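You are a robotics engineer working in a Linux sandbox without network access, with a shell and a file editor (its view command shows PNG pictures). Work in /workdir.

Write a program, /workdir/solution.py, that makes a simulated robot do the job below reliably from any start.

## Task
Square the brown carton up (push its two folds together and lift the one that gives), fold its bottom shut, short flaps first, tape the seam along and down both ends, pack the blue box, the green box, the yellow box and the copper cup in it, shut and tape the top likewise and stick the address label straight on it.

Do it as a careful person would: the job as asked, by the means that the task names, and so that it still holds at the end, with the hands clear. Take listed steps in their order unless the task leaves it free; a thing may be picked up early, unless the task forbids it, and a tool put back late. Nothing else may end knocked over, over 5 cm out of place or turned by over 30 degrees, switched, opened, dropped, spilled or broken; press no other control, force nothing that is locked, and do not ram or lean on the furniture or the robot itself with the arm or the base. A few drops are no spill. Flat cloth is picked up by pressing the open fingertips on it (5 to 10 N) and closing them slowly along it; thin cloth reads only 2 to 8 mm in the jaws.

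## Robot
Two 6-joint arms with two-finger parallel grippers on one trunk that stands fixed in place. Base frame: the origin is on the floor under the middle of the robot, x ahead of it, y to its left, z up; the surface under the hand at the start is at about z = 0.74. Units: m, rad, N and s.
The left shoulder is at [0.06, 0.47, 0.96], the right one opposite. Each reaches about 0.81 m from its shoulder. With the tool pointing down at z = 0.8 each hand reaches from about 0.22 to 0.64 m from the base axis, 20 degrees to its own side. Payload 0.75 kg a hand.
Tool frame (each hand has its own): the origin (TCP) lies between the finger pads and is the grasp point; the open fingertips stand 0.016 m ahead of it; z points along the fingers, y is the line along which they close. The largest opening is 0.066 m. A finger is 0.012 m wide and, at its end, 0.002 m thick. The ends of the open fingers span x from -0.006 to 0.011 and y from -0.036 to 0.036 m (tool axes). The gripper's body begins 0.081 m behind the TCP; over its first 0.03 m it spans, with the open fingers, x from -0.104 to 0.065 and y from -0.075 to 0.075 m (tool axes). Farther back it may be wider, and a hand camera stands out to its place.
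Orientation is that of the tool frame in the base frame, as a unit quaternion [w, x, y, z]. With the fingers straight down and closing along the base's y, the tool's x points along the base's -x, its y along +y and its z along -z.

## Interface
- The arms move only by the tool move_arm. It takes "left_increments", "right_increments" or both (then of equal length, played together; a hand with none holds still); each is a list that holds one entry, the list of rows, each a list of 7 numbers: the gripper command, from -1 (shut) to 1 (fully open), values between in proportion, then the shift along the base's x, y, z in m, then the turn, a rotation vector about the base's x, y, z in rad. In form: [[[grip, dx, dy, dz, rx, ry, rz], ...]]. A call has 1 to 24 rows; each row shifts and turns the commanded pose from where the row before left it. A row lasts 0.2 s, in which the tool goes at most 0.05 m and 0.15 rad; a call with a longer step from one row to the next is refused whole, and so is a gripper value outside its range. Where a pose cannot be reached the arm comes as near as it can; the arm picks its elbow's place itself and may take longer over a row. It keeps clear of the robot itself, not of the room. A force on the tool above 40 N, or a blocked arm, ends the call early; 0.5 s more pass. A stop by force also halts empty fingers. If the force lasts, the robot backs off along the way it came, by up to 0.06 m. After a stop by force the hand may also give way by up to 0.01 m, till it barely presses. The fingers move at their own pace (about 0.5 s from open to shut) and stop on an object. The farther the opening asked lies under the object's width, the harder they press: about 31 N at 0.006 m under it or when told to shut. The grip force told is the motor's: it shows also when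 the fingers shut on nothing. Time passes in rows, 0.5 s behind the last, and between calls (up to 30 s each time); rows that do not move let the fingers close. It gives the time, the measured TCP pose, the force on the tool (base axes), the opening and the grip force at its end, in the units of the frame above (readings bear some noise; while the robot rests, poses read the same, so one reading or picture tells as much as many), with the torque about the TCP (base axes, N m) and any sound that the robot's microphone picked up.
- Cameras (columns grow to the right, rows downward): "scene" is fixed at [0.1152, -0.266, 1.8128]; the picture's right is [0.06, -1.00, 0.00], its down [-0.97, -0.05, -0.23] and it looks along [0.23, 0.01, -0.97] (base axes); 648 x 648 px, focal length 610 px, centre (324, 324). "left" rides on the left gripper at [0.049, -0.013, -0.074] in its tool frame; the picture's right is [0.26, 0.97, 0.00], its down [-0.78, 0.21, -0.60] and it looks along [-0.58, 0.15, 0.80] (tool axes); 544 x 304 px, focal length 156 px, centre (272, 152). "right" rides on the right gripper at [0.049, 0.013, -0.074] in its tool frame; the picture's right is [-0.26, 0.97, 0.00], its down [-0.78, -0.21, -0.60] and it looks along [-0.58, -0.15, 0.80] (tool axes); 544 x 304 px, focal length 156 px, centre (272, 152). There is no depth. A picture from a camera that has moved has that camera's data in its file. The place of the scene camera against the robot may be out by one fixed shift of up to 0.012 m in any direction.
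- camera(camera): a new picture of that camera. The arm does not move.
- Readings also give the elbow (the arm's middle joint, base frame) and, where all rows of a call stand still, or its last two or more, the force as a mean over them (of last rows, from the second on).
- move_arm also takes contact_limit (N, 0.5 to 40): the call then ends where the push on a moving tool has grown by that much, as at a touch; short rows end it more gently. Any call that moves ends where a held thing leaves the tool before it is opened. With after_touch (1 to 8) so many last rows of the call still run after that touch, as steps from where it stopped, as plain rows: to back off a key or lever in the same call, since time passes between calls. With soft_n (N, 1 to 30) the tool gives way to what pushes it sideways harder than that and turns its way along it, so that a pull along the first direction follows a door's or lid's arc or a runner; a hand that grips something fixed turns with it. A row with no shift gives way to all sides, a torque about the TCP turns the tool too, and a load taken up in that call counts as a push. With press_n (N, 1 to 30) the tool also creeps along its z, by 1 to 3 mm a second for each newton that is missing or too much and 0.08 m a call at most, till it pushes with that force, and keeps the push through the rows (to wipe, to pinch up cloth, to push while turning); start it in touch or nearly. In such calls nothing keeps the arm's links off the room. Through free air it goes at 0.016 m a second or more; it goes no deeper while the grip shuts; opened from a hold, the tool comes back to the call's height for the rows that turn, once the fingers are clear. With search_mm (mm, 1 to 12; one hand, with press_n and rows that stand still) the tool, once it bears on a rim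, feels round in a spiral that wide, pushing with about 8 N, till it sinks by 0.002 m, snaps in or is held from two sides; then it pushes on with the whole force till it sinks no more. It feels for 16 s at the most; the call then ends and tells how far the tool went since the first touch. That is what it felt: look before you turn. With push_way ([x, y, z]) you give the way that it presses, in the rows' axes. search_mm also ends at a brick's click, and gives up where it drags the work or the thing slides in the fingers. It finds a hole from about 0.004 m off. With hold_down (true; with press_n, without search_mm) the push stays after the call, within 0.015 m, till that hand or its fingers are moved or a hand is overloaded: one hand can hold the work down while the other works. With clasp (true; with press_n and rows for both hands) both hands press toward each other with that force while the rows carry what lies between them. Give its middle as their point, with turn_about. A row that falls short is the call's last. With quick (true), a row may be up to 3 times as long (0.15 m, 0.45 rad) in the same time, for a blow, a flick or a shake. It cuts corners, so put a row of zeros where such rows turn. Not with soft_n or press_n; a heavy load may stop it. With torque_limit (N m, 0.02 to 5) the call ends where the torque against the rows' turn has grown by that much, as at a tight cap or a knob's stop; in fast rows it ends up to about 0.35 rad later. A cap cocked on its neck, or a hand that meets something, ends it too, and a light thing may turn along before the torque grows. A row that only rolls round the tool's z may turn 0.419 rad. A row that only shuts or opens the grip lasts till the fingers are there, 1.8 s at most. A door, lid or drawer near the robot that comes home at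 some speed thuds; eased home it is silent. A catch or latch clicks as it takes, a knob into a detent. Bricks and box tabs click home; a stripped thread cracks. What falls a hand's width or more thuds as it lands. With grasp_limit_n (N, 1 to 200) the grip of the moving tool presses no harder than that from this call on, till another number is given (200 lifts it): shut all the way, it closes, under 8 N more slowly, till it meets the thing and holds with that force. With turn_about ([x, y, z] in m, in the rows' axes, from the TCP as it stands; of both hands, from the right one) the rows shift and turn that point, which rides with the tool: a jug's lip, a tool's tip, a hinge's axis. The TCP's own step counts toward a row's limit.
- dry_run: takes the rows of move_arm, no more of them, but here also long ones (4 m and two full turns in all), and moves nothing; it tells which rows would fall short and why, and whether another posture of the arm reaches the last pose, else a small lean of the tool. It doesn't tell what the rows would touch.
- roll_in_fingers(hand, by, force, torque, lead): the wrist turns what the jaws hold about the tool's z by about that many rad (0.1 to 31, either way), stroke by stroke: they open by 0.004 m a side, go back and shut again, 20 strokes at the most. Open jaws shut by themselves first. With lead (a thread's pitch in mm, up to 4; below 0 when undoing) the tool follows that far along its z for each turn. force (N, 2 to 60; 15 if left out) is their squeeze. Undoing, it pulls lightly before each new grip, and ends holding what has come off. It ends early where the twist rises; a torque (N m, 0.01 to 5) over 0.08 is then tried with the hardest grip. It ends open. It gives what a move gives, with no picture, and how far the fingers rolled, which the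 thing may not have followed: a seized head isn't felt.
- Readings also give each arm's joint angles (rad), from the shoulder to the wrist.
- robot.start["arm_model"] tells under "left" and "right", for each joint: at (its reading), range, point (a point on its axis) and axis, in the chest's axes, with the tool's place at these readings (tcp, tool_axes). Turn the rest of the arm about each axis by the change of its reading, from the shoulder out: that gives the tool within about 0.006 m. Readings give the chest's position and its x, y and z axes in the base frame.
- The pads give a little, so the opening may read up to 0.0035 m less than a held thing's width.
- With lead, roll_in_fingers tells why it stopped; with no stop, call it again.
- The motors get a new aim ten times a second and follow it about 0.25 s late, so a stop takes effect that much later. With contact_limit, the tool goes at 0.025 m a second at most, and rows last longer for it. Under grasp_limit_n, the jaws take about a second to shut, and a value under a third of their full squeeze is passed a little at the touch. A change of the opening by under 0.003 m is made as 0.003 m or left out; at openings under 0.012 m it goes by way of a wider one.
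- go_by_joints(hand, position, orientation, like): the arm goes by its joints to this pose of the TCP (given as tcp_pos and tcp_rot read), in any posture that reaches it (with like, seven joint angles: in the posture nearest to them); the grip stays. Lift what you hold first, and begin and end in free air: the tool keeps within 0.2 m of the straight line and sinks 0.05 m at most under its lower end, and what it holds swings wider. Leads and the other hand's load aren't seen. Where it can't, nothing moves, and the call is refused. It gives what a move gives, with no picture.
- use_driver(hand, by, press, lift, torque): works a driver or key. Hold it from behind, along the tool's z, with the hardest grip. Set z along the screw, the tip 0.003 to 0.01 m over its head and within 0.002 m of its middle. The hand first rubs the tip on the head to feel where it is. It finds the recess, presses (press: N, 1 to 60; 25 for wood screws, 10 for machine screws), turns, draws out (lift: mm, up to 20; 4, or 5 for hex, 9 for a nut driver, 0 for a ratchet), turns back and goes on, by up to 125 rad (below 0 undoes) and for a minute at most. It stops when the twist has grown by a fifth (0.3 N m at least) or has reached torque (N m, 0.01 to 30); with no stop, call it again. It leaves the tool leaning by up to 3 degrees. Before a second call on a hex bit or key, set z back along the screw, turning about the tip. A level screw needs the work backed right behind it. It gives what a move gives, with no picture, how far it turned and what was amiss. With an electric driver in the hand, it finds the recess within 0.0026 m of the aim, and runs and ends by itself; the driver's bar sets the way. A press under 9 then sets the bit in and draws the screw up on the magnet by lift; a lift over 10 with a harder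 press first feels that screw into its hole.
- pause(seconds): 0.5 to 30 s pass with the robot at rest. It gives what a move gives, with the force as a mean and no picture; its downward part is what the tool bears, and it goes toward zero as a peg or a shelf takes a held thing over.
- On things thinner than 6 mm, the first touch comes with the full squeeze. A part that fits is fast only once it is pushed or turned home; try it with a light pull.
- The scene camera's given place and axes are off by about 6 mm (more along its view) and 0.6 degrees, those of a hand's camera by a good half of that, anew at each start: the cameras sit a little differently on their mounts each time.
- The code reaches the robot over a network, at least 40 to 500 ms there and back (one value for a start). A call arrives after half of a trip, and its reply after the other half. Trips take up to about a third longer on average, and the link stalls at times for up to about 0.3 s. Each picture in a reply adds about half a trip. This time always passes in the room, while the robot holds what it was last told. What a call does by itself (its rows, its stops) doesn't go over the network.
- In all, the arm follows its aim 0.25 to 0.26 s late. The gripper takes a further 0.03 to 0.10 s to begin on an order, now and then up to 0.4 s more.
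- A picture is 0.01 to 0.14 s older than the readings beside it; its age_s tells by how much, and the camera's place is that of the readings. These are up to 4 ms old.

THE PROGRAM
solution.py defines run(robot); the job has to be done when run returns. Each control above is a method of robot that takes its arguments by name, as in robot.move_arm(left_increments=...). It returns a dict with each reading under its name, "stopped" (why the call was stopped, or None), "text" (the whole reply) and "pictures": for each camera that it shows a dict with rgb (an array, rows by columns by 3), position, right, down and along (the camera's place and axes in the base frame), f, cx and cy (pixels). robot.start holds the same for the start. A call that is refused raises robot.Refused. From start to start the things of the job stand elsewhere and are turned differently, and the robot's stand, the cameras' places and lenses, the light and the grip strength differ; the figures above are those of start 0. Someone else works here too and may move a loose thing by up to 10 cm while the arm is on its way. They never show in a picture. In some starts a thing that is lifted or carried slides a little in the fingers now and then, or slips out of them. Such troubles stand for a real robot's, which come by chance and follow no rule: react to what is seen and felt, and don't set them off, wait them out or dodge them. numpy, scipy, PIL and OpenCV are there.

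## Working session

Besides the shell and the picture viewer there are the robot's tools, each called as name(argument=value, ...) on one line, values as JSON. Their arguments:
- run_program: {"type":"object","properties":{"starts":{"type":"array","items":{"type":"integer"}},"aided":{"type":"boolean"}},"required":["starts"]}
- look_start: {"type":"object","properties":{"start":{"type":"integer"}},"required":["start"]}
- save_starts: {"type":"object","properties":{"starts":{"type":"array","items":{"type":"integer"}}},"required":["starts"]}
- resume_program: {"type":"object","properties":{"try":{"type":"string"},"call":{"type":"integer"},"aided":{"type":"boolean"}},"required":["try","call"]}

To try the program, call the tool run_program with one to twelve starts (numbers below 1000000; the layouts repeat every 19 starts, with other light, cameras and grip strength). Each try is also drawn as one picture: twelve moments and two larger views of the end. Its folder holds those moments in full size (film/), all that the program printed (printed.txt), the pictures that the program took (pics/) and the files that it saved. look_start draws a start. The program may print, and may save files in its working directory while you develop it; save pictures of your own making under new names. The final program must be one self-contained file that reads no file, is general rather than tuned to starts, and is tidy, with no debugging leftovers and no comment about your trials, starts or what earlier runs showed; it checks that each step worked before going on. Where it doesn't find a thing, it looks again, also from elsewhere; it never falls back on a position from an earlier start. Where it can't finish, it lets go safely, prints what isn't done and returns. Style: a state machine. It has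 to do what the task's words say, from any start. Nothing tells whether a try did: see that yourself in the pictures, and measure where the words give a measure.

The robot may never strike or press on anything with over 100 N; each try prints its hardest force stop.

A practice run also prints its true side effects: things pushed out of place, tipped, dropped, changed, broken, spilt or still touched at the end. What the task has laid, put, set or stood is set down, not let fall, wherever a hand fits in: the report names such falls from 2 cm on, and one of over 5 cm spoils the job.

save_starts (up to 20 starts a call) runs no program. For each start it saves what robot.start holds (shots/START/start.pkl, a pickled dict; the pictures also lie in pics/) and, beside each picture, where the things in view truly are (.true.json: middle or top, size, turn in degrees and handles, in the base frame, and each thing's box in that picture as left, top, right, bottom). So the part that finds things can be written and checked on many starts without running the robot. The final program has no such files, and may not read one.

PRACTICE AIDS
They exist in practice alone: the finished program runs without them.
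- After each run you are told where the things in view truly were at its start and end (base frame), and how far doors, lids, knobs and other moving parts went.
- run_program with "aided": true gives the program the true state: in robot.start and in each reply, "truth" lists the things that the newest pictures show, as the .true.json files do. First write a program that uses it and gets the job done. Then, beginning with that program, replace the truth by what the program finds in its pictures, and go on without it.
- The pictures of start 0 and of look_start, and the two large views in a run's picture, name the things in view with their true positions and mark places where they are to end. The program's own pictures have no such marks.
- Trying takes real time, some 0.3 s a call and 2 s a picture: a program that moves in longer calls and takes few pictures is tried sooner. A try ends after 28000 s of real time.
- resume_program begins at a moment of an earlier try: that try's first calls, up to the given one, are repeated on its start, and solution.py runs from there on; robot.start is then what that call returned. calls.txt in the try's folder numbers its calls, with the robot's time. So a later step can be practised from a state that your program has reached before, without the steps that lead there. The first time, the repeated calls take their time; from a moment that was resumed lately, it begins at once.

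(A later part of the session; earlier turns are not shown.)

```bash
cd /workdir; cat src/00_head.py src/10_geometry.py src/20_arm.py
```

```text
"""Sets up a flat carton, tapes its bottom, packs it, tapes its top and labels it."""
import copy
import itertools
import math
import re
from collections import namedtuple

import cv2
import numpy as np
from scipy.ndimage import uniform_filter
from scipy.spatial import ConvexHull
from scipy.spatial.transform import Rotation
# ---------------------------------------------------------------- geometry

X, Y, Z = np.eye(3)
TABLE = 0.74
rad, deg = np.radians, np.degrees


def vec(*values):
    return np.array(values, float)


def unit(v):
    return v / np.linalg.norm(v, axis=-1, keepdims=True)


def flat(v):
    return v * vec(1, 1, 0)


def heading(angle):
    return vec(math.cos(angle), math.sin(angle), 0)


def bearing(v):
    return math.atan2(v[1], v[0])


def wrap(angle, period=2 * math.pi):
    return (angle + period / 2) % period - period / 2


def turn(rotvec):
    return Rotation.from_rotvec(rotvec).as_matrix()


def turn_of(R):
    return Rotation.from_matrix(R).as_rotvec()


def pose(p=(0, 0, 0), R=np.eye(3)):
    T = np.eye(4)
    T[:3, :3], T[:3, 3] = R, p
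    return T


def planar(x, y, yaw, z=TABLE):
    return pose((x, y, z), turn(Z * yaw))


def moved(T, shift):
    return pose(T[:3, 3] + shift, T[:3, :3])


def swung(T, point, rotvec):
    """The pose T turned about a point."""
    R = turn(rotvec)
    return pose(point + R @ (T[:3, 3] - point), R @ T[:3, :3])


def apply(T, points):
    return np.asarray(points) @ T[:3, :3].T + T[:3, 3]


def axes(z, x=None, y=None):
    """Orientation with this z axis and its x (or y) axis as near as can be to the given one."""
    z = unit(z)
    x = unit(np.cross(y, z) if x is None else x - z * (x @ z))
    return np.column_stack([x, np.cross(z, x), z])


def leaning(direction, tilt):
    """Tool that points down and, by tilt, along a level direction, its fingers closing level."""
    s, c = math.sin(tilt), math.cos(tilt)
    return axes(direction * s - Z * c, x=-direction * c - Z * s)


def tips_at(point, R):
    """Tool pose that has the middle between its fingertips at the point."""
    return pose(point - R @ FINGERTIP, R)


def between(A, B, count):
    """count poses in even steps from A (left out) to B."""
    part = np.arange(1, count + 1)[:, None] / count
    out = np.tile(np.eye(4), (count, 1, 1))
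    out[:, :3, :3] = turn(part * turn_of(B[:3, :3] @ A[:3, :3].T)) @ A[:3, :3]
    out[:, :3, 3] = A[:3, 3] + part * (B[:3, 3] - A[:3, 3])
    return out


def steps(A, B, pace, spin):
    """How many steps of at most pace (m) and spin (rad) lead from A to B."""
    shift = np.linalg.norm(B[:3, 3] - A[:3, 3])
    angle = math.acos(np.clip((np.sum(A[:3, :3] * B[:3, :3]) - 1) / 2, -1, 1))
    return max(1, math.ceil(max(shift / pace, angle / spin) - 1e-6))


def densify(path, pace=0.025, spin=0.15):
    return np.concatenate([[path[0]]] + [between(A, B, steps(A, B, pace, spin)) for A, B in zip(path, path[1:])])


class Solids:
    """Boxes, each a (pose, half sizes), that distances are measured to."""

    def __init__(self, boxes):
        self.boxes = list(boxes)

    def __add__(self, boxes):
        return Solids(self.boxes + list(boxes))

    def distance(self, points):
        nearest = np.full(points.shape[:-1], 1.0)
        for T, half in self.boxes:
            out = np.abs((points - T[:3, 3]) @ T[:3, :3]) - half
            gap = np.sqrt((np.maximum(out, 0) ** 2).sum(-1)) + np.minimum(out.max(-1), 0)
            nearest = np.minimum(nearest, gap)
        return nearest

    def gap(self, boxes):
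        """Least distance to other boxes, judged by points all through them."""
        points = [apply(T, list(itertools.product(*(np.linspace(-h, h, 2 + int(h / 0.012)) for h in half)))) for T, half in boxes]
        return self.distance(np.concatenate(points)).min()


def placed(T, boxes):
    return [(T @ B, half) for B, half in boxes]
# ---------------------------------------------------------------- arms

SIDES = ("left", "right")
FINGERTIP = vec(0.003, 0, 0.016)
FULL_OPENING = 0.066
JOINT_LOW = vec(-3.054, -1.815, 0.035, -3.054, -1.8326, -3.054)
JOINT_HIGH = vec(3.054, 1.2217, 3.1067, 3.054, 2.199, 3.054)
ELBOW, FOREARM, HAND_LENGTH = vec(0.0596, 0, 0.3), 0.3, 0.2
UPPER_ARM, ELBOW_SET = math.hypot(ELBOW[0], ELBOW[2]), math.atan2(ELBOW[0], ELBOW[2])

# The hand as balls (x, y, z, radius) in the tool frame; a finger's y counts from its pad.
FINGER_BALLS = np.array([
    (0, .002, .013, .003), (.007, .002, .013, .003), (-.002, .005, 0, .005), (.009, .005, 0, .005),
    (-.008, .011, -.02, .008), (.012, .011, -.02, .008), (-.014, .017, -.045, .011), (.017, .017, -.045, .011),
    (-.009, .017, -.065, .011), (.009, .017, -.065, .011)])
BODY_BALLS = np.array(
    [(x, y, -.086, .013) for x in (-.009, .009) for y in (-.064, -.042, -.02, 0, .02, .042, .064)]
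    + [(.025, y, -.097, .006) for y in (-.07, -.035, .035, .07)]
    + [(-.1, y, -.111, .014) for y in (-.01, .01)] + [(-.079, y, -.122, .015) for y in (-.01, .01)]
    + [(-.012, 0, -.115, .026), (-.05, 0, -.124, .014), (0, 0, -.15, .033), (0, 0, -.19, .035)])
FINGER_COUNT = 2 * len(FINGER_BALLS)
NO_LOAD = np.zeros((0, 4))
Choice = namedtuple("Choice", "score index poses joints")


def best_of(choices):
    return max(filter(None, choices), key=lambda choice: choice.score, default=None)


def least_score(choices):
    return min(choice.score if choice else -np.inf for choice in choices)


def about(axis, angles):
    """Rotations about the y (1) or z (2) axis."""
    R = np.zeros(np.shape(angles) + (3, 3))
    i, j = (axis + 1) % 3, (axis + 2) % 3
    R[..., axis, axis] = 1
    R[..., i, i] = R[..., j, j] = np.cos(angles)
    R[..., j, i] = np.sin(angles)
    R[..., i, j] = -np.sin(angles)
    return R


class Arm:
    """Kinematics, shape and command state of one arm. Poses are true ones, unless they are called read or told."""

    def __init__(self, side):
        self.side = side
        self.sign = 1 if side == "right" else -1
        self.base = self.read_base = pose((0.06, -0.47 * self.sign, 0.96))
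        self.offsets = np.zeros(6)
        self.opening = FULL_OPENING
        self.load = NO_LOAD
        self.read_joints = self.read_pose = self.told = self.aim = None
        self.lead = np.zeros(6)
        self.width = self.force = self.moment = None

    @property
    def shoulder(self):
        return self.base[:3, 3]

    def chain(self, q):
        """Tool pose and elbow for joint angles (..., 6)."""
        q = np.asarray(q)
        upper = self.base[:3, :3] @ about(2, self.sign * q[..., 0]) @ about(1, q[..., 1])
        fore = upper @ about(1, q[..., 2])
        elbow = self.shoulder + upper @ ELBOW
        T = np.zeros(q.shape[:-1] + (4, 4))
        T[..., :3, :3] = fore @ about(2, self.sign * q[..., 3]) @ about(1, q[..., 4]) @ about(2, self.sign * q[..., 5])
        T[..., :3, 3] = elbow + FOREARM * fore[..., 2] + HAND_LENGTH * T[..., :3, 2]
        T[..., 3, 3] = 1
        return T, elbow

    def forward(self, q):
        return self.chain(q)[0]

    def reading(self, read_joints):
        """The tool pose as the robot reckons it."""
        return self.read_base @ np.linalg.inv(self.base) @ self.forward(read_joints)

    def inverse(self, T, flipped):
        """Joint angles for poses (..., 4, 4) with the wrist bent one way or the other, and the reach to spare."""
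        T = np.linalg.inv(self.base) @ T
        wrist = T[..., :3, 3] - HAND_LENGTH * T[..., :3, 2]
        reach = np.linalg.norm(wrist, axis=-1)
        bend = np.arccos(np.clip((reach ** 2 - UPPER_ARM ** 2 - FOREARM ** 2) / (2 * UPPER_ARM * FOREARM), -1, 1))
        swing = np.arctan2(wrist[..., 1], wrist[..., 0])
        pitch = (np.arctan2(np.hypot(wrist[..., 0], wrist[..., 1]), wrist[..., 2]) - ELBOW_SET
                 - np.arctan2(FOREARM * np.sin(bend), UPPER_ARM + FOREARM * np.cos(bend)))
        M = np.swapaxes(about(2, swing) @ about(1, pitch + bend + ELBOW_SET), -1, -2) @ T[..., :3, :3]
        s = -1 if flipped else 1
        q = np.stack([self.sign * swing, pitch, bend + ELBOW_SET,
                      self.sign * np.arctan2(s * M[..., 1, 2], s * M[..., 0, 2]),
                      s * np.arccos(np.clip(M[..., 2, 2], -1, 1)),
                      self.sign * np.arctan2(s * M[..., 2, 1], -s * M[..., 2, 0])], -1)
        return q, UPPER_ARM + FOREARM - reach

    def follow(self, poses, flipped):
        """Joint paths for pose paths (..., n, 4, 4), and how much room (rad) each keeps to the arm's limits."""
        q, spare = self.inverse(poses, flipped)
        q = np.unwrap(q, axis=-2)
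        read = q - self.offsets
        room = np.minimum(np.minimum(read - JOINT_LOW, JOINT_HIGH - read).min(-1), np.abs(read[..., 4]) - 0.15)
        return q, np.minimum(room, np.minimum(spare - 0.012, 0.45 - spare) * 10).min(-1)

    @property
    def joints(self):
        return self.read_joints + self.offsets

    @property
    def flipped(self):
        return self.read_joints[4] < 0

    def true_pose(self, read_joints, read_pose):
        return self.forward(read_joints + self.offsets) @ np.linalg.inv(self.reading(read_joints)) @ read_pose

    @property
    def pose(self):
        return self.true_pose(self.read_joints, self.read_pose)

    @property
    def tip(self):
        return apply(self.pose, FINGERTIP)

    def as_read(self, poses):
        """The poses to tell the robot so that the tool truly gets to these."""
        q, _ = self.inverse(poses, self.flipped)
        return self.reading(q - self.offsets) @ np.linalg.inv(self.forward(q)) @ poses

    def hand_balls(self, opening=None):
        half = (self.opening if opening is None else opening) / 2
        finger = FINGER_BALLS + vec(0, half, 0, 0)
        camera = [(.052, .013 * self.sign, -.082, .013), (.032, .008 * self.sign, -.085, .006)]
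        return np.vstack([finger, finger * vec(1, -1, 1, 1), BODY_BALLS, camera])

    def balls(self, q, opening=None, load=NO_LOAD):
        """Centres (..., n, 3) and radii (n) of the balls that make up hand, load and links; the fingers come first."""
        T, elbow = self.chain(q)
        hand = np.vstack([self.hand_balls(opening), load])
        centres = hand[:, :3] @ np.swapaxes(T[..., :3, :3], -1, -2) + T[..., None, :3, 3]
        wrist = T[..., :3, 3] - HAND_LENGTH * T[..., :3, 2]
        links = [wrist + (elbow - wrist) * part for part in np.linspace(0.1, 1, 7)]
        links += [elbow + (self.shoulder - elbow) * part for part in (0.25, 0.5)]
        radii = np.concatenate([hand[:, 3], np.linspace(0.036, 0.055, 7), [0.06, 0.06]])
        return np.concatenate([centres, np.stack(links, -2)], -2), radii

    def clearance(self, q, solids, opening=None, load=NO_LOAD):
        """Least distance between the arm at joint angles (..., 6) and the solids or the table; fingers may come closer."""
        centres, radii = self.balls(q, opening, load)
        height = centres[..., 2] - TABLE
        height[..., :FINGER_COUNT] += 0.012
        return (np.minimum(solids.distance(centres), height) - radii).min(-1)

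    def boxes(self, q=None, load=None):
        """Boxes round the hand and its links, for the other arm to keep clear of."""
        T, elbow = self.chain(self.joints if q is None else q)
        wrist = T[:3, 3] - HAND_LENGTH * T[:3, 2]
        half = self.opening / 2
        parts = [(pose((.003, 0, -.003)), (.013, half + .012, .019)), (pose((0, 0, -.048)), (.027, half + .027, .027)),
                 (pose((.005, 0, -.086)), (.026, .075, .014)), (pose((.045, .013 * self.sign, -.082)), (.02, .012, .012)),
                 (pose((-.07, 0, -.117)), (.045, .022, .022)), (pose((0, 0, -.16)), (.033, .033, .06))]
        parts += [(pose(ball[:3]), 0.8 * ball[3] * np.ones(3)) for ball in (self.load if load is None else load)]
        links = [(pose((a + b) / 2, axes(b - a, x=Z + 0.01 * X)), (.04, .05, np.linalg.norm(b - a) / 2 + .02))
                 for a, b in ((wrist, elbow), (elbow, self.shoulder))]
        return placed(T, parts) + links

    def rate(self, paths, solids, opening=None, ways=(False, True), load=NO_LOAD):
        """For pose paths (m, n, 4, 4): scores up to 1 by room in the joints and clearance, and the joint paths."""
        scores, joints = np.full(len(paths), -np.inf), np.zeros(paths.shape[:2] + (6,))
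        turned = np.arccos(np.clip(((paths[:, 1:, :3, :3] * paths[:, :-1, :3, :3]).sum((2, 3)) - 1) / 2, -1, 1))
        for flipped in ways:
            q, room = self.follow(paths, flipped)
            smooth = (np.abs(np.diff(q, axis=1)).max(2) - turned).max(1, initial=0) < 0.6
            able = np.flatnonzero((room > 0.08) & smooth)
            gap = self.clearance(q[able], solids, opening, load).min(1)
            score = np.where(gap > 0.004, np.minimum(np.minimum(room[able] / 0.3, gap / 0.018), 1), -np.inf)
            better = score > scores[able]
            scores[able[better]], joints[able[better]] = score[better], q[able[better]]
        return scores, joints

    def choose(self, paths, costs, solids, opening=None, ways=(False, True), load=NO_LOAD):
        """The path with the best score less cost; None if none will do."""
        paths = np.array(paths)
        scores, joints = self.rate(paths, solids, opening, ways, load)
        i = np.argmax(scores - costs)
        return Choice((scores - costs)[i], i, paths[i], joints[i]) if np.isfinite((scores - costs)[i]) else None

    def hand_gap(self, poses, solids, opening=None):
        """Least distance between the solids and the hand, its fingers' ends left out, at poses (..., 4, 4)."""
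        hand = self.hand_balls(opening)
        hand = hand[hand[:, 2] < -0.03]
        centres = hand[:, :3] @ np.swapaxes(poses[..., :3, :3], -1, -2) + poses[..., None, :3, 3]
        return (solids.distance(centres) - hand[:, 3]).min(-1)

    def route(self, goal, solids):
        """Joint waypoints from here to the goal that keep clear of the solids, or None."""
        start = self.joints
        ends = np.minimum(self.clearance(np.array([start, goal]), solids, load=self.load) - 0.002, 0.025)

        def free(a, b):
            q = np.linspace(a, b, 2 + int(np.abs(b - a).max() / 0.04))
            away = [np.linalg.norm(self.forward(q)[:, :3, 3] - self.forward(end)[:3, 3], axis=1) for end in (start, goal)]
            need = np.minimum(np.minimum(ends[0] + 0.15 * away[0], ends[1] + 0.15 * away[1]), 0.025)
            return (self.clearance(q, solids, load=self.load) >= need).all()

        def raised(q, height):
            return q - vec(0, height / 0.45, 0, 0, 0, 0)

        options = [[goal]] + [[raised(start, a), raised(goal, b), goal]
                              for a, b in ((.08, .08), (.2, .08), (.08, .2), (.2, .2), (.35, .35))]
        chance = np.random.default_rng(0)
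        for _ in range(150):
            one, two = (raised(start + (goal - start) * part, chance.uniform(0, 0.3)) + chance.normal(0, 0.25, 6)
                        for part in (chance.uniform(0, 0.4), chance.uniform(0.6, 1)))
            options.append([one, two, goal])
        for option in options:
            option = [np.clip(q, JOINT_LOW + 0.12, JOINT_HIGH - 0.12) for q in option[:-1]] + [goal]
            if all(free(a, b) for a, b in zip([start] + option, option)):
                return option
        return None
```

```bash
cd /workdir; cat src/30_body.py src/40_things.py
```

```text
# ---------------------------------------------------------------- motion


class Setback(Exception):
    """A step did not go as planned; the state machine looks again and retries."""


class Body:
    """Moves the two arms and corrects for their sag by the readings."""

    def __init__(self, robot):
        self.robot = robot
        self.left, self.right = Arm("left"), Arm("right")
        self.arms = (self.left, self.right)
        self.heard = []
        self.note(robot.start)
        self.rebase(*self.arms)

    def note(self, reply):
        for arm in self.arms:
            if arm.side + "_tcp_pos" not in reply:
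                continue
            w, x, y, z = reply[arm.side + "_tcp_rot"]
            arm.read_pose = pose(reply[arm.side + "_tcp_pos"], Rotation.from_quat([x, y, z, w]).as_matrix())
            arm.read_joints = np.delete(np.array(reply[arm.side + "_joint angles"], float), 2)
            arm.width = reply[arm.side + "_grip_width"]
            arm.force = np.array(reply[arm.side + "_wrist_force"])
            arm.moment = np.array(reply[arm.side + "_moment"])
        for line in reply.get("text", "").splitlines():
            if line.startswith("heard"):
                self.heard += re.findall(r"\w+", line)[1:]

    def call(self, control, **arguments):
        reply = getattr(self.robot, control)(**arguments)
        self.note(reply)
        return reply

    def other(self, arm):
        return self.right if arm is self.left else self.left

    @staticmethod
    def rebase(*arms):
        """Take the measured pose as the one that was asked for."""
        for arm in arms:
            arm.told, arm.aim, arm.lead = arm.read_pose, arm.pose, np.zeros(6)

    @staticmethod
    def row(arm, shift=np.zeros(3), spin=np.zeros(3)):
        return [float(value) for value in (2 * arm.opening / FULL_OPENING - 1, *shift, *spin)]

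    def play(self, tracks, **options):
        """Lead the arms through equally many poses each. False if the robot ended it early."""
        rows = {}
        for arm, poses in tracks.items():
            told = arm.as_read(poses)
            told[:, :3, 3] += arm.lead[:3]
            told[:, :3, :3] = turn(arm.lead[3:]) @ told[:, :3, :3]
            before = np.concatenate([[arm.told], told[:-1]])
            rows[arm] = np.hstack([told[:, :3, 3] - before[:, :3, 3],
                                   turn_of(told[:, :3, :3] @ np.swapaxes(before[:, :3, :3], 1, 2))])
            arm.told, arm.aim = told[-1], poses[-1]
        parts = np.ceil(np.max([np.maximum(np.linalg.norm(r[:, :3], axis=1) / 0.048, np.linalg.norm(r[:, 3:], axis=1) / 0.145)
                                for r in rows.values()], 0) + 1e-9).astype(int)
        rows = {arm: np.repeat(r / parts[:, None], parts, 0) for arm, r in rows.items()}
        for first in range(0, parts.sum(), 24):
            reply = self.call("move_arm", **options, **{
                arm.side + "_increments": [[self.row(arm, r[:3], r[3:]) for r in all_rows[first:first + 24]]]
                for arm, all_rows in rows.items()})
            if reply["stopped"] or "out of reach" in reply["text"]:
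                self.rebase(*tracks)
                return False
        return True

    def move(self, goals, pace=0.02, spin=0.1, fix=0, within=0.001, loose=None, **options):
        """Move arms together through their waypoints, then correct them up to fix times, but not along loose."""
        paths = {arm: [arm.aim] + (list(goal) if isinstance(goal, list) else [goal]) for arm, goal in goals.items()}
        legs = range(len(next(iter(paths.values()))) - 1)
        counts = [max(steps(path[i], path[i + 1], pace, spin) for path in paths.values()) for i in legs]
        tracks = {arm: np.concatenate([between(path[i], path[i + 1], counts[i]) for i in legs])
                  for arm, path in paths.items()}
        if not self.play(tracks, **options):
            return False
        for _ in range(fix):
            off = []
            for arm in goals:
                shift, angle = arm.aim[:3, 3] - arm.pose[:3, 3], turn_of(arm.aim[:3, :3] @ arm.pose[:3, :3].T)
                if loose is not None:
                    shift -= loose * (shift @ loose)
                if np.linalg.norm(shift) > within or np.linalg.norm(angle) > 0.02:
                    arm.lead = arm.lead + np.r_[shift, angle * (np.linalg.norm(angle) > 0.012)]
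                    arm.lead[:3] *= min(1, 0.045 / np.linalg.norm(arm.lead[:3]).clip(1e-9))
                    off.append(arm)
            if off and not self.play({arm: arm.aim[None] for arm in off}):
                return False
        return True

    def go(self, goals, **options):
        """A move that has to run to its end."""
        if not self.move(goals, **options):
            raise Setback("a move was stopped")

    def shift(self, shifts, **options):
        return self.move({arm: moved(arm.aim, shift) for arm, shift in shifts.items()}, **options)

    def grip(self, arm, opening, **options):
        arm.opening = opening
        self.play({arm: np.tile(arm.aim, (3, 1, 1))}, **options)

    def press(self, arm, way, force, goals=(), wait=4, pace=0.003, **options):
        """Push along way with a steady force, for wait rows at rest and then on, across way, through the goals."""
        goals = [moved(goal, way * ((arm.aim - goal)[:3, 3] @ way)) for goal in goals]
        poses = np.concatenate([np.tile(arm.aim, (wait, 1, 1)), densify([arm.aim, *goals], pace, 0.04)[1:]])
        done = self.play({arm: poses}, press_n=force, push_way=[float(value) for value in way], **options)
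        self.rebase(arm)
        return done

    def reach(self, arm, choice, opening, solids):
        """Go through free air to the first pose of a chosen path."""
        self.grip(arm, opening)
        self.travel(arm, choice.joints[0], solids)
        self.go({arm: choice.poses[0]}, fix=1, within=0.003)

    def travel(self, arm, goal, solids, gently=False):
        """Go through free air to the joint angles goal. Gently, the wrist has to stay bent the same way."""
        route = arm.route(goal, solids + self.other(arm).boxes())
        if route is None:
            raise Setback(f"no free way for the {arm.side} arm")
        for a, b in zip([arm.joints] + route, route):
            if gently:
                self.go({arm: list(arm.forward(np.linspace(a, b, 2 + int(np.abs(b - a).max() / 0.07))[1:]))}, pace=0.03)
                continue
            tool = arm.forward(np.linspace(a, b, 9))[:, :3, 3]
            bow = np.linalg.norm(tool - np.linspace(tool[0], tool[-1], 9), axis=1).max()
            for q in np.linspace(a, b, 2 + int(math.sqrt(bow / 0.02)))[1:]:
                self.go_by_joints(arm, q)

    def go_by_joints(self, arm, q):
        read = q - arm.offsets
        T = arm.reading(read)
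        try:
            reply = self.call("go_by_joints", hand=arm.side, position=T[:3, 3].tolist(),
                              orientation=np.roll(Rotation.from_matrix(T[:3, :3]).as_quat(), 1).tolist(),
                              like=np.insert(read, 2, 0).tolist())
        except self.robot.Refused as refusal:
            raise Setback(f"the {arm.side} arm refused a move: {refusal}")
        arm.told, arm.aim, arm.lead = T, arm.forward(q), np.zeros(6)
        if reply["stopped"]:
            self.rebase(arm)
            raise Setback(f"the {arm.side} arm was stopped on its way")
# ---------------------------------------------------------------- things

# A colour: its bounds in hue, saturation and brightness (the table has 1), and the mix of red, green and blue
# that drops at the edge of something that has it.
Tint = namedtuple("Tint", "low high mix")
BROWN = Tint((18, 0.22, 0.12), (42, 1, 2), (1, 0, -1))
ORANGE = Tint((20, 0.55, 0.15), (42, 1, 2), (1, 0, -1))
COPPER = Tint((2, 0.2, 0.2), (27, 1, 2), (1.5, -1, -0.5))
RED = Tint((-20, 0.45, 0.2), (12, 1, 2), (1, -1, 0))
YELLOW = Tint((41, 0.35, 0.25), (62, 1, 2), (0.5, 0.5, -1))
GREEN = Tint((85, 0.18, 0.15), (165, 1, 2), (-1, 2, -1))
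BLUE = Tint((190, 0.3, 0.15), (235, 1, 2), (-1, 0, 1))
WHITE = Tint((-60, 0, 0.68), (300, 0.16, 2), (0.3, 0.3, 0.3))
DARK = Tint((-60, 0, 0), (300, 0.33, 0.5), (-0.3, -0.3, -0.3))

# What a thing looks like is given in parts: a unit shape, the matrix that sizes and places it, and a colour.
Part = namedtuple("Part", "hull M tint")
CUBE = ConvexHull(list(itertools.product((1, -1), repeat=3)))
DRUM, BOWL = (ConvexHull([heading(angle) * (1 if z > 0 else foot) + Z * z for angle in rad(np.arange(0, 360, 15)) for z in (1, -1)])
              for foot in (1, 0.82))


def part(T, half, tint=None, hull=CUBE):
    return Part(hull, T * np.append(half, 1), tint)


def corners(boxes):
    return np.concatenate([apply(T, CUBE.points * half) for T, half in boxes])


ROBOT_PLATE = (pose((-0.12, 0, 0.733)), (0.3, 0.6, 0.1))
ROBOT_POST = (pose((-0.29, 0, 1.2)), (0.09, 0.08, 0.5))


class Thing:
    """Something that stands on the table, as a box with x along its length. T is None till it has been seen."""

    yaws, least_match = range(0, 180, 10), 0.12

    def __init__(self, name, size, tint=None, round_=False):
        self.name, self.half, self.tint, self.round = name, np.array(size) / 2, tint, round_
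        self.T = None

    def at(self, x, y, yaw, floor=TABLE):
        return planar(x, y, yaw, floor + self.half[2])

    def guesses(self, x, y):
        """The poses that a search for it tries at a place."""
        return [self.at(x, y, yaw) for yaw in rad(self.yaws)]

    def boxes(self):
        return [(self.T, self.half)]

    def parts(self):
        return [part(self.T, self.half, self.tint, BOWL if self.round else CUBE)]


def make_items():
    return [Thing("green box", (0.07, 0.052, 0.028), GREEN), Thing("yellow box", (0.06, 0.036, 0.024), YELLOW),
            Thing("blue box", (0.105, 0.042, 0.032), BLUE), Thing("copper cup", (0.052, 0.052, 0.042), COPPER, round_=True)]


LABEL_HALF = vec(0.057, 0.038, 0.0002)


class Feeder(Thing):
    """The label feeder; the label lies on top and stands out over its edge along x."""

    yaws, least_match = range(100, 260, 8), 0.5

    def __init__(self):
        super().__init__("label feeder", (0.118, 0.12, 0.075), DARK)

    @property
    def label(self):
        return self.T @ pose((0.026, 0, self.half[2]))

    def parts(self):
        return [part(self.T @ pose((-0.004, 0, 0)), (0.054, 0.0595, self.half[2]), DARK), part(self.label, LABEL_HALF, WHITE)]


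HANDLE, ROLL, ROLLER = vec(-0.0885, -0.0163, 0), vec(0.037, 0.0085, 0), vec(0.1415, -0.0505, 0)
HANDLE_HALF, ROLL_HALF, ROLLER_HALF = vec(0.0645, 0.01, 0.0145), vec(0.054, 0.054, 0.024), vec(0.012, 0.012, 0.026)


class Gun(Thing):
    """The tape gun; x points from its handle to its nose and z along the roll's axis."""

    yaws, least_match = range(-90, 90, 5), 0.6

    def __init__(self):
        super().__init__("tape gun", (0.307, 0.125, 0.058))
        self.home = self.hold = None

    def boxes(self):
        return placed(self.T, [(pose(HANDLE), HANDLE_HALF), (pose(ROLL), ROLL_HALF + Z * 0.005),
                               (pose((0.12, -0.035, 0)), vec(0.034, 0.028, 0.029))])

    def parts(self):
        return [part(self.T @ pose(HANDLE), HANDLE_HALF, RED), part(self.T @ pose(ROLL), ROLL_HALF, ORANGE, DRUM)]


class Leaflet(Thing):
    """The leaning leaflet, known by its two lowest pictures; its frame is in the middle of its foot."""

    yaws, least_match = range(-12, 13, 3), 0.25
    SHEET = pose(R=turn(Y * rad(24)))

    def __init__(self):
        super().__init__("leaflet", (0, 0.42, 0))

    def boxes(self):
        return [(self.T @ self.SHEET @ pose((0.05, 0, 0.15)), vec(0.055, 0.215, 0.155))]

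    def parts(self):
        return [part(self.T @ self.SHEET @ pose((0, y, 0.051)), (0.001, 0.047, 0.035), BROWN) for y in (0.102, -0.1)]


FINGER_END = ConvexHull([(x, y, z) for z, xs, ys in ((0.016, (-0.0026, 0.0075), (0.0006, 0.0024)),
                                                     (-0.012, (-0.0078, 0.0135), (0.0006, 0.0135))) for x in xs for y in ys])


class Fingers:
    """The ends of a hand's fingers as they stand now."""

    def __init__(self, arm):
        self.ends = [part(arm.pose @ pose(Y * side * arm.width / 2), (1, side, 1), DARK, FINGER_END) for side in (1, -1)]

    def parts(self):
        return self.ends


CARD, FLAP = 0.0034, 0.075
INNER_LENGTH, INNER_WIDTH = 0.22, 0.15
HALF_LENGTH, HALF_WIDTH, HALF_HEIGHT = INNER_LENGTH / 2 + CARD, INNER_WIDTH / 2 + CARD, 0.05
SHORT_HINGE, LONG_HINGE = vec(0.112, 0, 0.0475), vec(0, 0.0765, 0.0515)
BOTTOM, TOP = 1, -1
FLAPS = list(itertools.product((BOTTOM, TOP), (1, -1)))
FLAT, SQUARE = rad(2), rad(90)
# How the carton rests: its roll about the seam, and the height of its middle over the table.
WAYS = BOTTOM_UP, ON_FRONT, UPRIGHT, ON_BACK = (0, 0.1265), (90, HALF_WIDTH), (180, 0.052), (-90, HALF_WIDTH)


def resting(x, y, yaw, way):
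    roll, height = way
    return planar(x, y, yaw, TABLE + height) @ pose(R=turn(X * rad(roll)))


class Carton:
    """Its frame has x along the seam, y from the front wall to the back wall and z towards the bottom.
    The front wall keeps its place in that frame when the angle at the corners changes."""

    name, least_match = "carton", 0.4

    def __init__(self, T=None, angle=SQUARE):
        self.T, self.angle, self.rigid = T, angle, False
        self.short = dict.fromkeys(FLAPS, 0.0)
        self.long = dict.fromkeys(FLAPS, 0.0)

    def guesses(self, x, y):
        if self.angle < rad(20):
            return [resting(x, y, yaw, ON_FRONT) for yaw in rad(range(-160, -20, 4))]
        return [resting(x, y, yaw, way) for way in WAYS for yaw in rad(range(-180, 180, 10))]

    @property
    def way(self):
        roll = math.atan2(self.T[2, 1], self.T[2, 2])
        return min(WAYS, key=lambda way: abs(wrap(rad(way[0]) - roll)))

    @property
    def upper_end(self):
        """The end that is up or, if the carton lies, the one that is to come up."""
        return TOP if self.way == UPRIGHT or self.way != BOTTOM_UP and self.rigid else BOTTOM

    @property
    def seam_frame(self):
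        """Frame in the middle of the upper opening, with x along the seam, away from the left arm."""
        x, y, z = apply(self.T, (heading(self.angle) - Y) * INNER_WIDTH / 2 + Z * LONG_HINGE * self.upper_end)
        return planar(x, y, wrap(bearing(self.T[:3, 0]) + rad(40), math.pi) - rad(40), z)

    def set_flaps(self, flaps, angle):
        for side in (1, -1):
            flaps[self.upper_end, side] = angle

    def wall(self, long, side):
        """Frame in the middle of a wall, with x along it and y out of the carton."""
        across = heading(self.angle)
        middle = (across - Y) * INNER_WIDTH / 2 + side * (across * INNER_WIDTH if long else X * INNER_LENGTH) / 2
        out = side * (Y if long else np.cross(across, Z))
        return pose(middle + out * CARD / 2, axes(Z, y=out))

    def flap(self, long, end, side):
        """Frame in the middle of a flap's hinge, with x along it and z towards its free edge."""
        angle, hinge = (self.long[end, side], LONG_HINGE) if long else (self.short[end, side], SHORT_HINGE)
        return self.wall(long, side) @ pose(Z * hinge[2] * end, turn(X * (angle if end == BOTTOM else math.pi - angle)))

    def shape(self):
        """Walls and flaps as boxes in the carton's frame."""
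        boxes = []
        for long, side in itertools.product((True, False), (1, -1)):
            half = (INNER_LENGTH if long else INNER_WIDTH) / 2
            boxes.append((self.wall(long, side), vec(half, CARD / 2, HALF_HEIGHT)))
            boxes += [(self.flap(long, end, side) @ pose(Z * FLAP / 2), vec(half - 0.002, CARD / 2, FLAP / 2)) for end in (BOTTOM, TOP)]
        return boxes

    def boxes(self):
        return placed(self.T, self.shape())

    def parts(self):
        return [part(T, half, BROWN) for T, half in self.boxes()]

    def as_if(self, T=None, angle=None):
        other = copy.deepcopy(self)
        other.T, other.angle = self.T if T is None else T, angle or self.angle
        return other
```

```bash
cd /workdir; cat src/50_bench.py src/55_items.py
```

```text
# ---------------------------------------------------------------- knowing the table

HOME = vec(-0.6, -0.6, 1.9, 0, 1.84, 0)
JOINT_SPREAD = rad([1.5, 1, 1, 4, 2, 3])
BEFORE_LOOKING = [(pose((0.5, 0, TABLE)), (0.5, 0.8, 0.09)), (pose((0.75, -0.2, 0.87), turn(Y * 0.3)), (0.14, 0.3, 0.2))]


class Bench:
    """The things on the table, and the cameras that keep track of them."""

    def __init__(self, body):
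        self.body = body
        self.cameras = {arm: Camera(arm) for arm in (None, *body.arms)}
        self.carton, self.feeder, self.gun, self.leaflet = Carton(angle=FLAT), Feeder(), Gun(), Leaflet()
        self.items = make_items()
        self.area = self.near_edge = None
        self.unknown = BEFORE_LOOKING
        self.chance = np.random.default_rng(1)

    @property
    def all(self):
        return [self.carton, self.feeder, self.gun, *self.items, self.leaflet]

    def known(self, *left_out):
        return [thing for thing in self.all if thing.T is not None and thing not in left_out]

    def solids(self, *left_out):
        return Solids([ROBOT_PLATE, ROBOT_POST, *self.unknown] + [box for thing in self.known(*left_out) for box in thing.boxes()])

    def park(self, *arms):
        for arm in arms or self.body.arms:
            if np.abs(arm.read_joints - HOME).max() > 0.2:
                self.body.travel(arm, HOME + arm.offsets, self.solids())

    def look(self, arm=None):
        """A view from the scene camera or from that of an arm."""
        camera = self.cameras[arm]
        picture = self.body.call("camera", camera=camera.name)["pictures"][camera.name]
        return View(camera, picture, [ROBOT_PLATE] + [box for other in self.body.arms if other is not arm for box in other.boxes()])

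    def agreement(self, thing, view):
        return view.agreement(thing, [piece for other in self.known(thing) for piece in other.parts()])

    def refine(self, thing, view, *knobs):
        """Fit the thing to the view; True if it is then seen where it is thought to be."""
        adjust([view], [thing], [table_knob(thing), *knobs], self.known(thing))
        share, count = self.agreement(thing, view)
        return share > 0.55 and count > 12

    def search(self, thing, view):
        """Look for the thing all over the view; its pose stays as it was if it is not there."""
        before = thing.T
        thing.T = pose((0.4, -0.1, TABLE)) if before is None else before
        fixed = [piece for other in self.known(thing) if thing is self.leaflet for piece in other.parts()]
        for _ in range(2):
            match = view.search(thing, thing.guesses(*thing.T[:2, 3]), self.area, fixed)
        if match > thing.least_match and (thing is self.leaflet or self.refine(thing, view)):
            return True
        thing.T = before
        return False

    def locate(self, thing, view):
        """Bring the thing's pose up to date; False if the view does not show it."""
        before = thing.T
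        if self.refine(thing, view):
            return True
        thing.T = before
        return self.search(thing, view)

    def refresh(self):
        """Get the arms out of sight and bring all that the scene camera shows up to date."""
        self.park()
        view, carton = self.look(), self.carton
        before = carton.T, carton.angle
        if not self.fit_carton(view):
            carton.T, carton.angle = before
            raise Setback("the carton is not to be seen")
        for thing in self.known(carton, self.leaflet):
            share, count = self.agreement(thing, view)
            if share < 0.5 and count > 25:
                self.locate(thing, view)
        return view

    def glance(self):
        """Fit the carton anew while a hand is on it; it is then known to be near where it was."""
        carton, kept = self.carton, copy.deepcopy(vars(self.carton))
        if not self.refine(carton, self.look(), *self.carton_knobs()):
            vars(carton).update(kept)

    def carton_knobs(self):
        carton = self.carton
        loose = [key for key in FLAPS if carton.angle > rad(20) and carton.long[key] != SQUARE]
        return [flap_knob(carton.long, key, 0.05) for key in loose] + [number_knob(carton, "angle", 0.2 * (not carton.rigid), carton.angle)]

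    def fit_carton(self, view):
        """Fit place and, while the tube can still shear, angle of the carton; from where it was, else from anywhere."""
        carton = self.carton
        for angle in [None, carton.angle] + ([] if carton.rigid else list(rad([90, 70, 50, 30, 15, 110, 2]))):
            if angle is not None:
                carton.angle = angle
                view.search(carton, carton.guesses(*carton.T[:2, 3]), self.area, [])
            for _ in range(2):
                self.refine(carton, view, *self.carton_knobs())
            if self.agreement(carton, view)[0] > 0.7:
                return True
        return False

    def find_table(self, view):
        """The cells that belong to the table, and where its near edge is."""
        bright = cv2.morphologyEx(np.uint8(view.on_table(view.mask(WHITE)) > 0.5), cv2.MORPH_OPEN, np.ones((5, 5)))
        self.near_edge = GRID_X[np.argmax(bright[:, (GRID_Y > -0.4) & (GRID_Y < 0.3)].mean(1) > 0.2)]
        self.area = (GRID[..., 0] > self.near_edge - 0.02) & (GRID[..., 0] < 0.75) & (GRID[..., 1] < 0.45)

    def peek(self, arm, target):
        """Look at a point on the table with a hand's camera, from a place chosen by chance."""
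        solids = self.solids()
        for _ in range(200):
            way = heading(bearing(target - arm.shoulder) + self.chance.uniform(-1.6, 1.6))
            R = leaning(way, self.chance.uniform(0, 0.9)) @ turn(Z * self.chance.uniform(-1.5, 1.5))
            sight = R @ unit(vec(-0.3, 0, 1))
            T = pose(target + sight * self.chance.uniform(0.14, 0.26) / min(sight[2], -0.5), R)
            choice = arm.choose(T[None, None], np.zeros(1), solids)
            if choice and choice.score > 0.6:
                try:
                    self.body.travel(arm, choice.joints[0], solids)
                except Setback:
                    continue
                self.body.grip(arm, FULL_OPENING)
                return self.look(arm)
        raise Setback(f"the {arm.side} camera has no place to look from")

    def arm_knobs(self, arm):
        return [number_knob(arm, "offsets", JOINT_SPREAD, np.zeros(6)),
                pose_knob(arm, "base", arm.read_base, [0.004] * 3 + [0.003, 0.003, 0], arm.read_base)]

    def camera_knob(self, arm):
        camera = self.cameras[arm]
        if arm is None:
            return pose_knob(camera, "mount", camera.given, [0.01] * 3 + [0.01] * 3, camera.given)
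        return pose_knob(camera, "mount", pose(FINGERTIP), [0.0002] * 3 + [0.005] * 3)

    def survey(self):
        """Find all things, and learn from many views of them how arms and cameras differ from their readings."""
        body = self.body
        self.park()
        scene = self.look()
        self.find_table(scene)
        for thing in self.all:
            self.search(thing, scene)
        if self.carton.T is None:
            raise Setback("the carton is not to be seen")
        self.unknown = BEFORE_LOOKING[:1 if self.leaflet.T is not None else 2]
        left_fold, right_fold = apply(self.carton.T, [(-0.11, -HALF_WIDTH, 0), (0.26, -HALF_WIDTH, 0)])
        targets = {body.right: [(left_fold + right_fold) / 2] * 7 + [right_fold - Y * 0.08] * 3,
                   body.left: [left_fold] * 7 + [left_fold + Y * 0.18] * 3}
        views = [scene]
        for arm, points in targets.items():
            mine = []
            for point in points:
                mine.append(self.peek(arm, point))
                if len(mine) <= 3:
                    adjust(mine[-1:], [Fingers(arm)], [pose_knob(self.cameras[arm], "mount", pose(), [0.003] * 3 + [0] * 3)])
            self.park(arm)
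            adjust(mine, [self.carton], self.arm_knobs(arm), reaches=(40, 25, 15, 8))
            views += mine
        if self.agreement(self.carton, self.look())[0] < 0.55:
            raise Setback("the carton was moved")
        self.calibrate(views, (8, 5))
        for thing in self.all:
            if thing.T is None and not any(self.search(thing, view) for view in views[::-1]) and thing is not self.leaflet:
                raise Setback(f"the {thing.name} is not to be seen")
        self.calibrate(views, (5, 3, 3))
        if np.median([self.agreement(self.carton, view)[0] for view in views]) < 0.7:
            raise Setback("the cameras do not agree")
        self.search(self.leaflet, scene)
        self.find_table(scene)
        self.unknown = []
        body.rebase(*body.arms)

    def calibrate(self, views, reaches):
        things = self.known(self.leaflet)
        knobs = [knob for arm in self.body.arms for knob in self.arm_knobs(arm)]
        adjust(views, things, knobs + [self.camera_knob(arm) for arm in self.cameras] + [table_knob(thing) for thing in things],
               reaches=reaches)
# ---------------------------------------------------------------- picking and placing


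def azimuths(item):
    return rad(np.arange(0, 360, 20)) if item.round else (0, math.pi)


def any_grips(item):
    """Tool poses in the item's frame that take it by its middle, and their costs."""
    grips, costs = [], []
    for azimuth, tilt, roll, flip in itertools.product(azimuths(item), rad([0, 15, 30, 45, 55]),
                                                       rad([0] if item.round else [0, -10, 10]), (0, math.pi)):
        way = heading(azimuth)
        height = max(item.half[2] - 0.02, 0.008 + 0.007 * math.sin(tilt) + 0.03 * abs(roll) - item.half[2])
        grips.append(tips_at(way * 0.008 * math.sin(tilt) + Z * height, turn(way * roll) @ leaning(way, tilt) @ turn(Z * flip)))
        costs.append(0.3 * tilt + 2 * abs(roll))
    return np.array(grips), np.array(costs)


def open_for(item):
    return min(2 * item.half[1] + 0.024, FULL_OPENING)


def descents(down):
    """For each tool pose, the path that comes down to it."""
    above = down.copy()
    above[:, :3, 3] += Z * 0.05 - down[:, :3, 2] * 0.02
    return np.stack([above, down], 1)


def load_balls(item, grip):
    """The item as balls in the frame of the tool that holds it."""
    radius = np.linalg.norm(item.half[1:])
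    centres = np.linspace(-1, 1, 3)[:, None] * X * max(item.half[0] - radius / 2, 0)
    return np.column_stack([apply(np.linalg.inv(grip), centres), np.full(3, radius)])


def check_hold(arm, item):
    if abs(arm.width - 2 * item.half[1]) > 0.008:
        raise Setback(f"the {item.name} is not between the fingers")


def take(bench, arm, item, grip):
    """Go over the item, look at it once more, grip it and lift it."""
    body, solids, thought = bench.body, bench.solids(item), item.T[:3, 3]
    bench.park(body.other(arm))
    choice = arm.choose(descents(item.T @ grip[None]), 0, solids, open_for(item))
    if choice is None:
        raise Setback(f"the {item.name} is out of reach")
    body.reach(arm, choice, open_for(item), solids + item.boxes())
    if not bench.locate(item, bench.look(arm)) or np.linalg.norm(item.T[:3, 3] - thought) > 0.012:
        raise Setback(f"the {item.name} is not where it was")
    down = item.T @ grip
    body.go({arm: moved(down, Z * 0.026 - down[:3, 2] * 0.005)}, fix=2, within=0.0015)
    body.go({arm: down}, pace=0.01, fix=2, within=0.0015)
    body.grip(arm, 0)
    check_hold(arm, item)
    body.go({arm: moved(down, Z * 0.06)}, pace=0.015, fix=1, within=0.005)
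    check_hold(arm, item)
    arm.load = load_balls(item, grip)


def set_down(body, arm, item, down):
    """Lower the held item to the tool pose down and open the fingers."""
    check_hold(arm, item)
    body.move({arm: moved(down, Z * 0.006)}, pace=0.01, fix=2, within=0.0015)
    body.move({arm: down}, pace=0.003, fix=1, within=0.0015)
    arm.load = NO_LOAD
    body.grip(arm, min(2 * item.half[1] + 0.012, FULL_OPENING))


def free_places(bench, item, near, zone=()):
    """Poses for the item with room all round it, the nearest to a point first."""
    spots = GRID[::6, ::6].reshape(-1, 3)
    spots = spots[(spots[:, 0] > bench.near_edge + 0.06) & (spots[:, 0] < 0.56) & (np.abs(spots[:, 1] - 0.1) < 0.26)]
    solids = bench.solids(item) + zone
    spots = spots[solids.distance(spots + Z * 0.01) > item.half[1] + 0.028]
    for x, y, _ in sorted(spots, key=lambda spot: np.linalg.norm(flat(spot - near))):
        for yaw in rad([0, 60, 120, 30, 90, 150] if not item.round else [0, 90]):
            T = item.at(x, y, yaw)
            if solids.gap([(T, item.half)]) > 0.028:
                yield T
                yield T @ pose(R=turn(Z * math.pi))


def plan_transfer(bench, item, goals):
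    """The arm, the grip and the way down with which the item gets to the first of the goals that it can."""
    solids, (grips, costs) = bench.solids(item), any_grips(item)
    worth = {arm: arm.rate(descents(item.T @ grips), solids, open_for(item))[0] - costs for arm in bench.body.arms}
    for goal in itertools.islice(goals, 400):
        for arm, scores in worth.items():
            able = np.flatnonzero(np.isfinite(scores) & (scores > scores.max() - 0.3))
            choice = len(able) and arm.choose(descents(goal @ grips[able]), scores.max() - scores[able], solids, open_for(item))
            if choice and choice.score > 0.5:
                return arm, grips[able[choice.index]], choice
    return None


def transfer(bench, item, goals):
    """Carry the item to one of the goals, or else to where both arms can get at it."""
    body = bench.body
    plan = plan_transfer(bench, item, goals) or plan_transfer(bench, item, free_places(bench, item, vec(0.36, 0.04, 0)))
    if plan is None:
        raise Setback(f"there is no way to move the {item.name}")
    arm, grip, choice = plan
    take(bench, arm, item, grip)
    body.travel(arm, choice.joints[0], bench.solids(item))
    item.T = choice.poses[1] @ np.linalg.inv(grip)
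    set_down(body, arm, item, choice.poses[1])
    body.go({arm: choice.poses[0]}, fix=1, within=0.005)


def clear_one(bench, zone):
    """Move an item that lies in the zone out of it; False if there is none."""
    for item in sorted(bench.items, key=lambda item: -item.T[1, 3]):
        if Solids(zone).gap(item.boxes()) < 0.014:
            transfer(bench, item, free_places(bench, item, item.T[:3, 3], zone))
            return True
    return False
```

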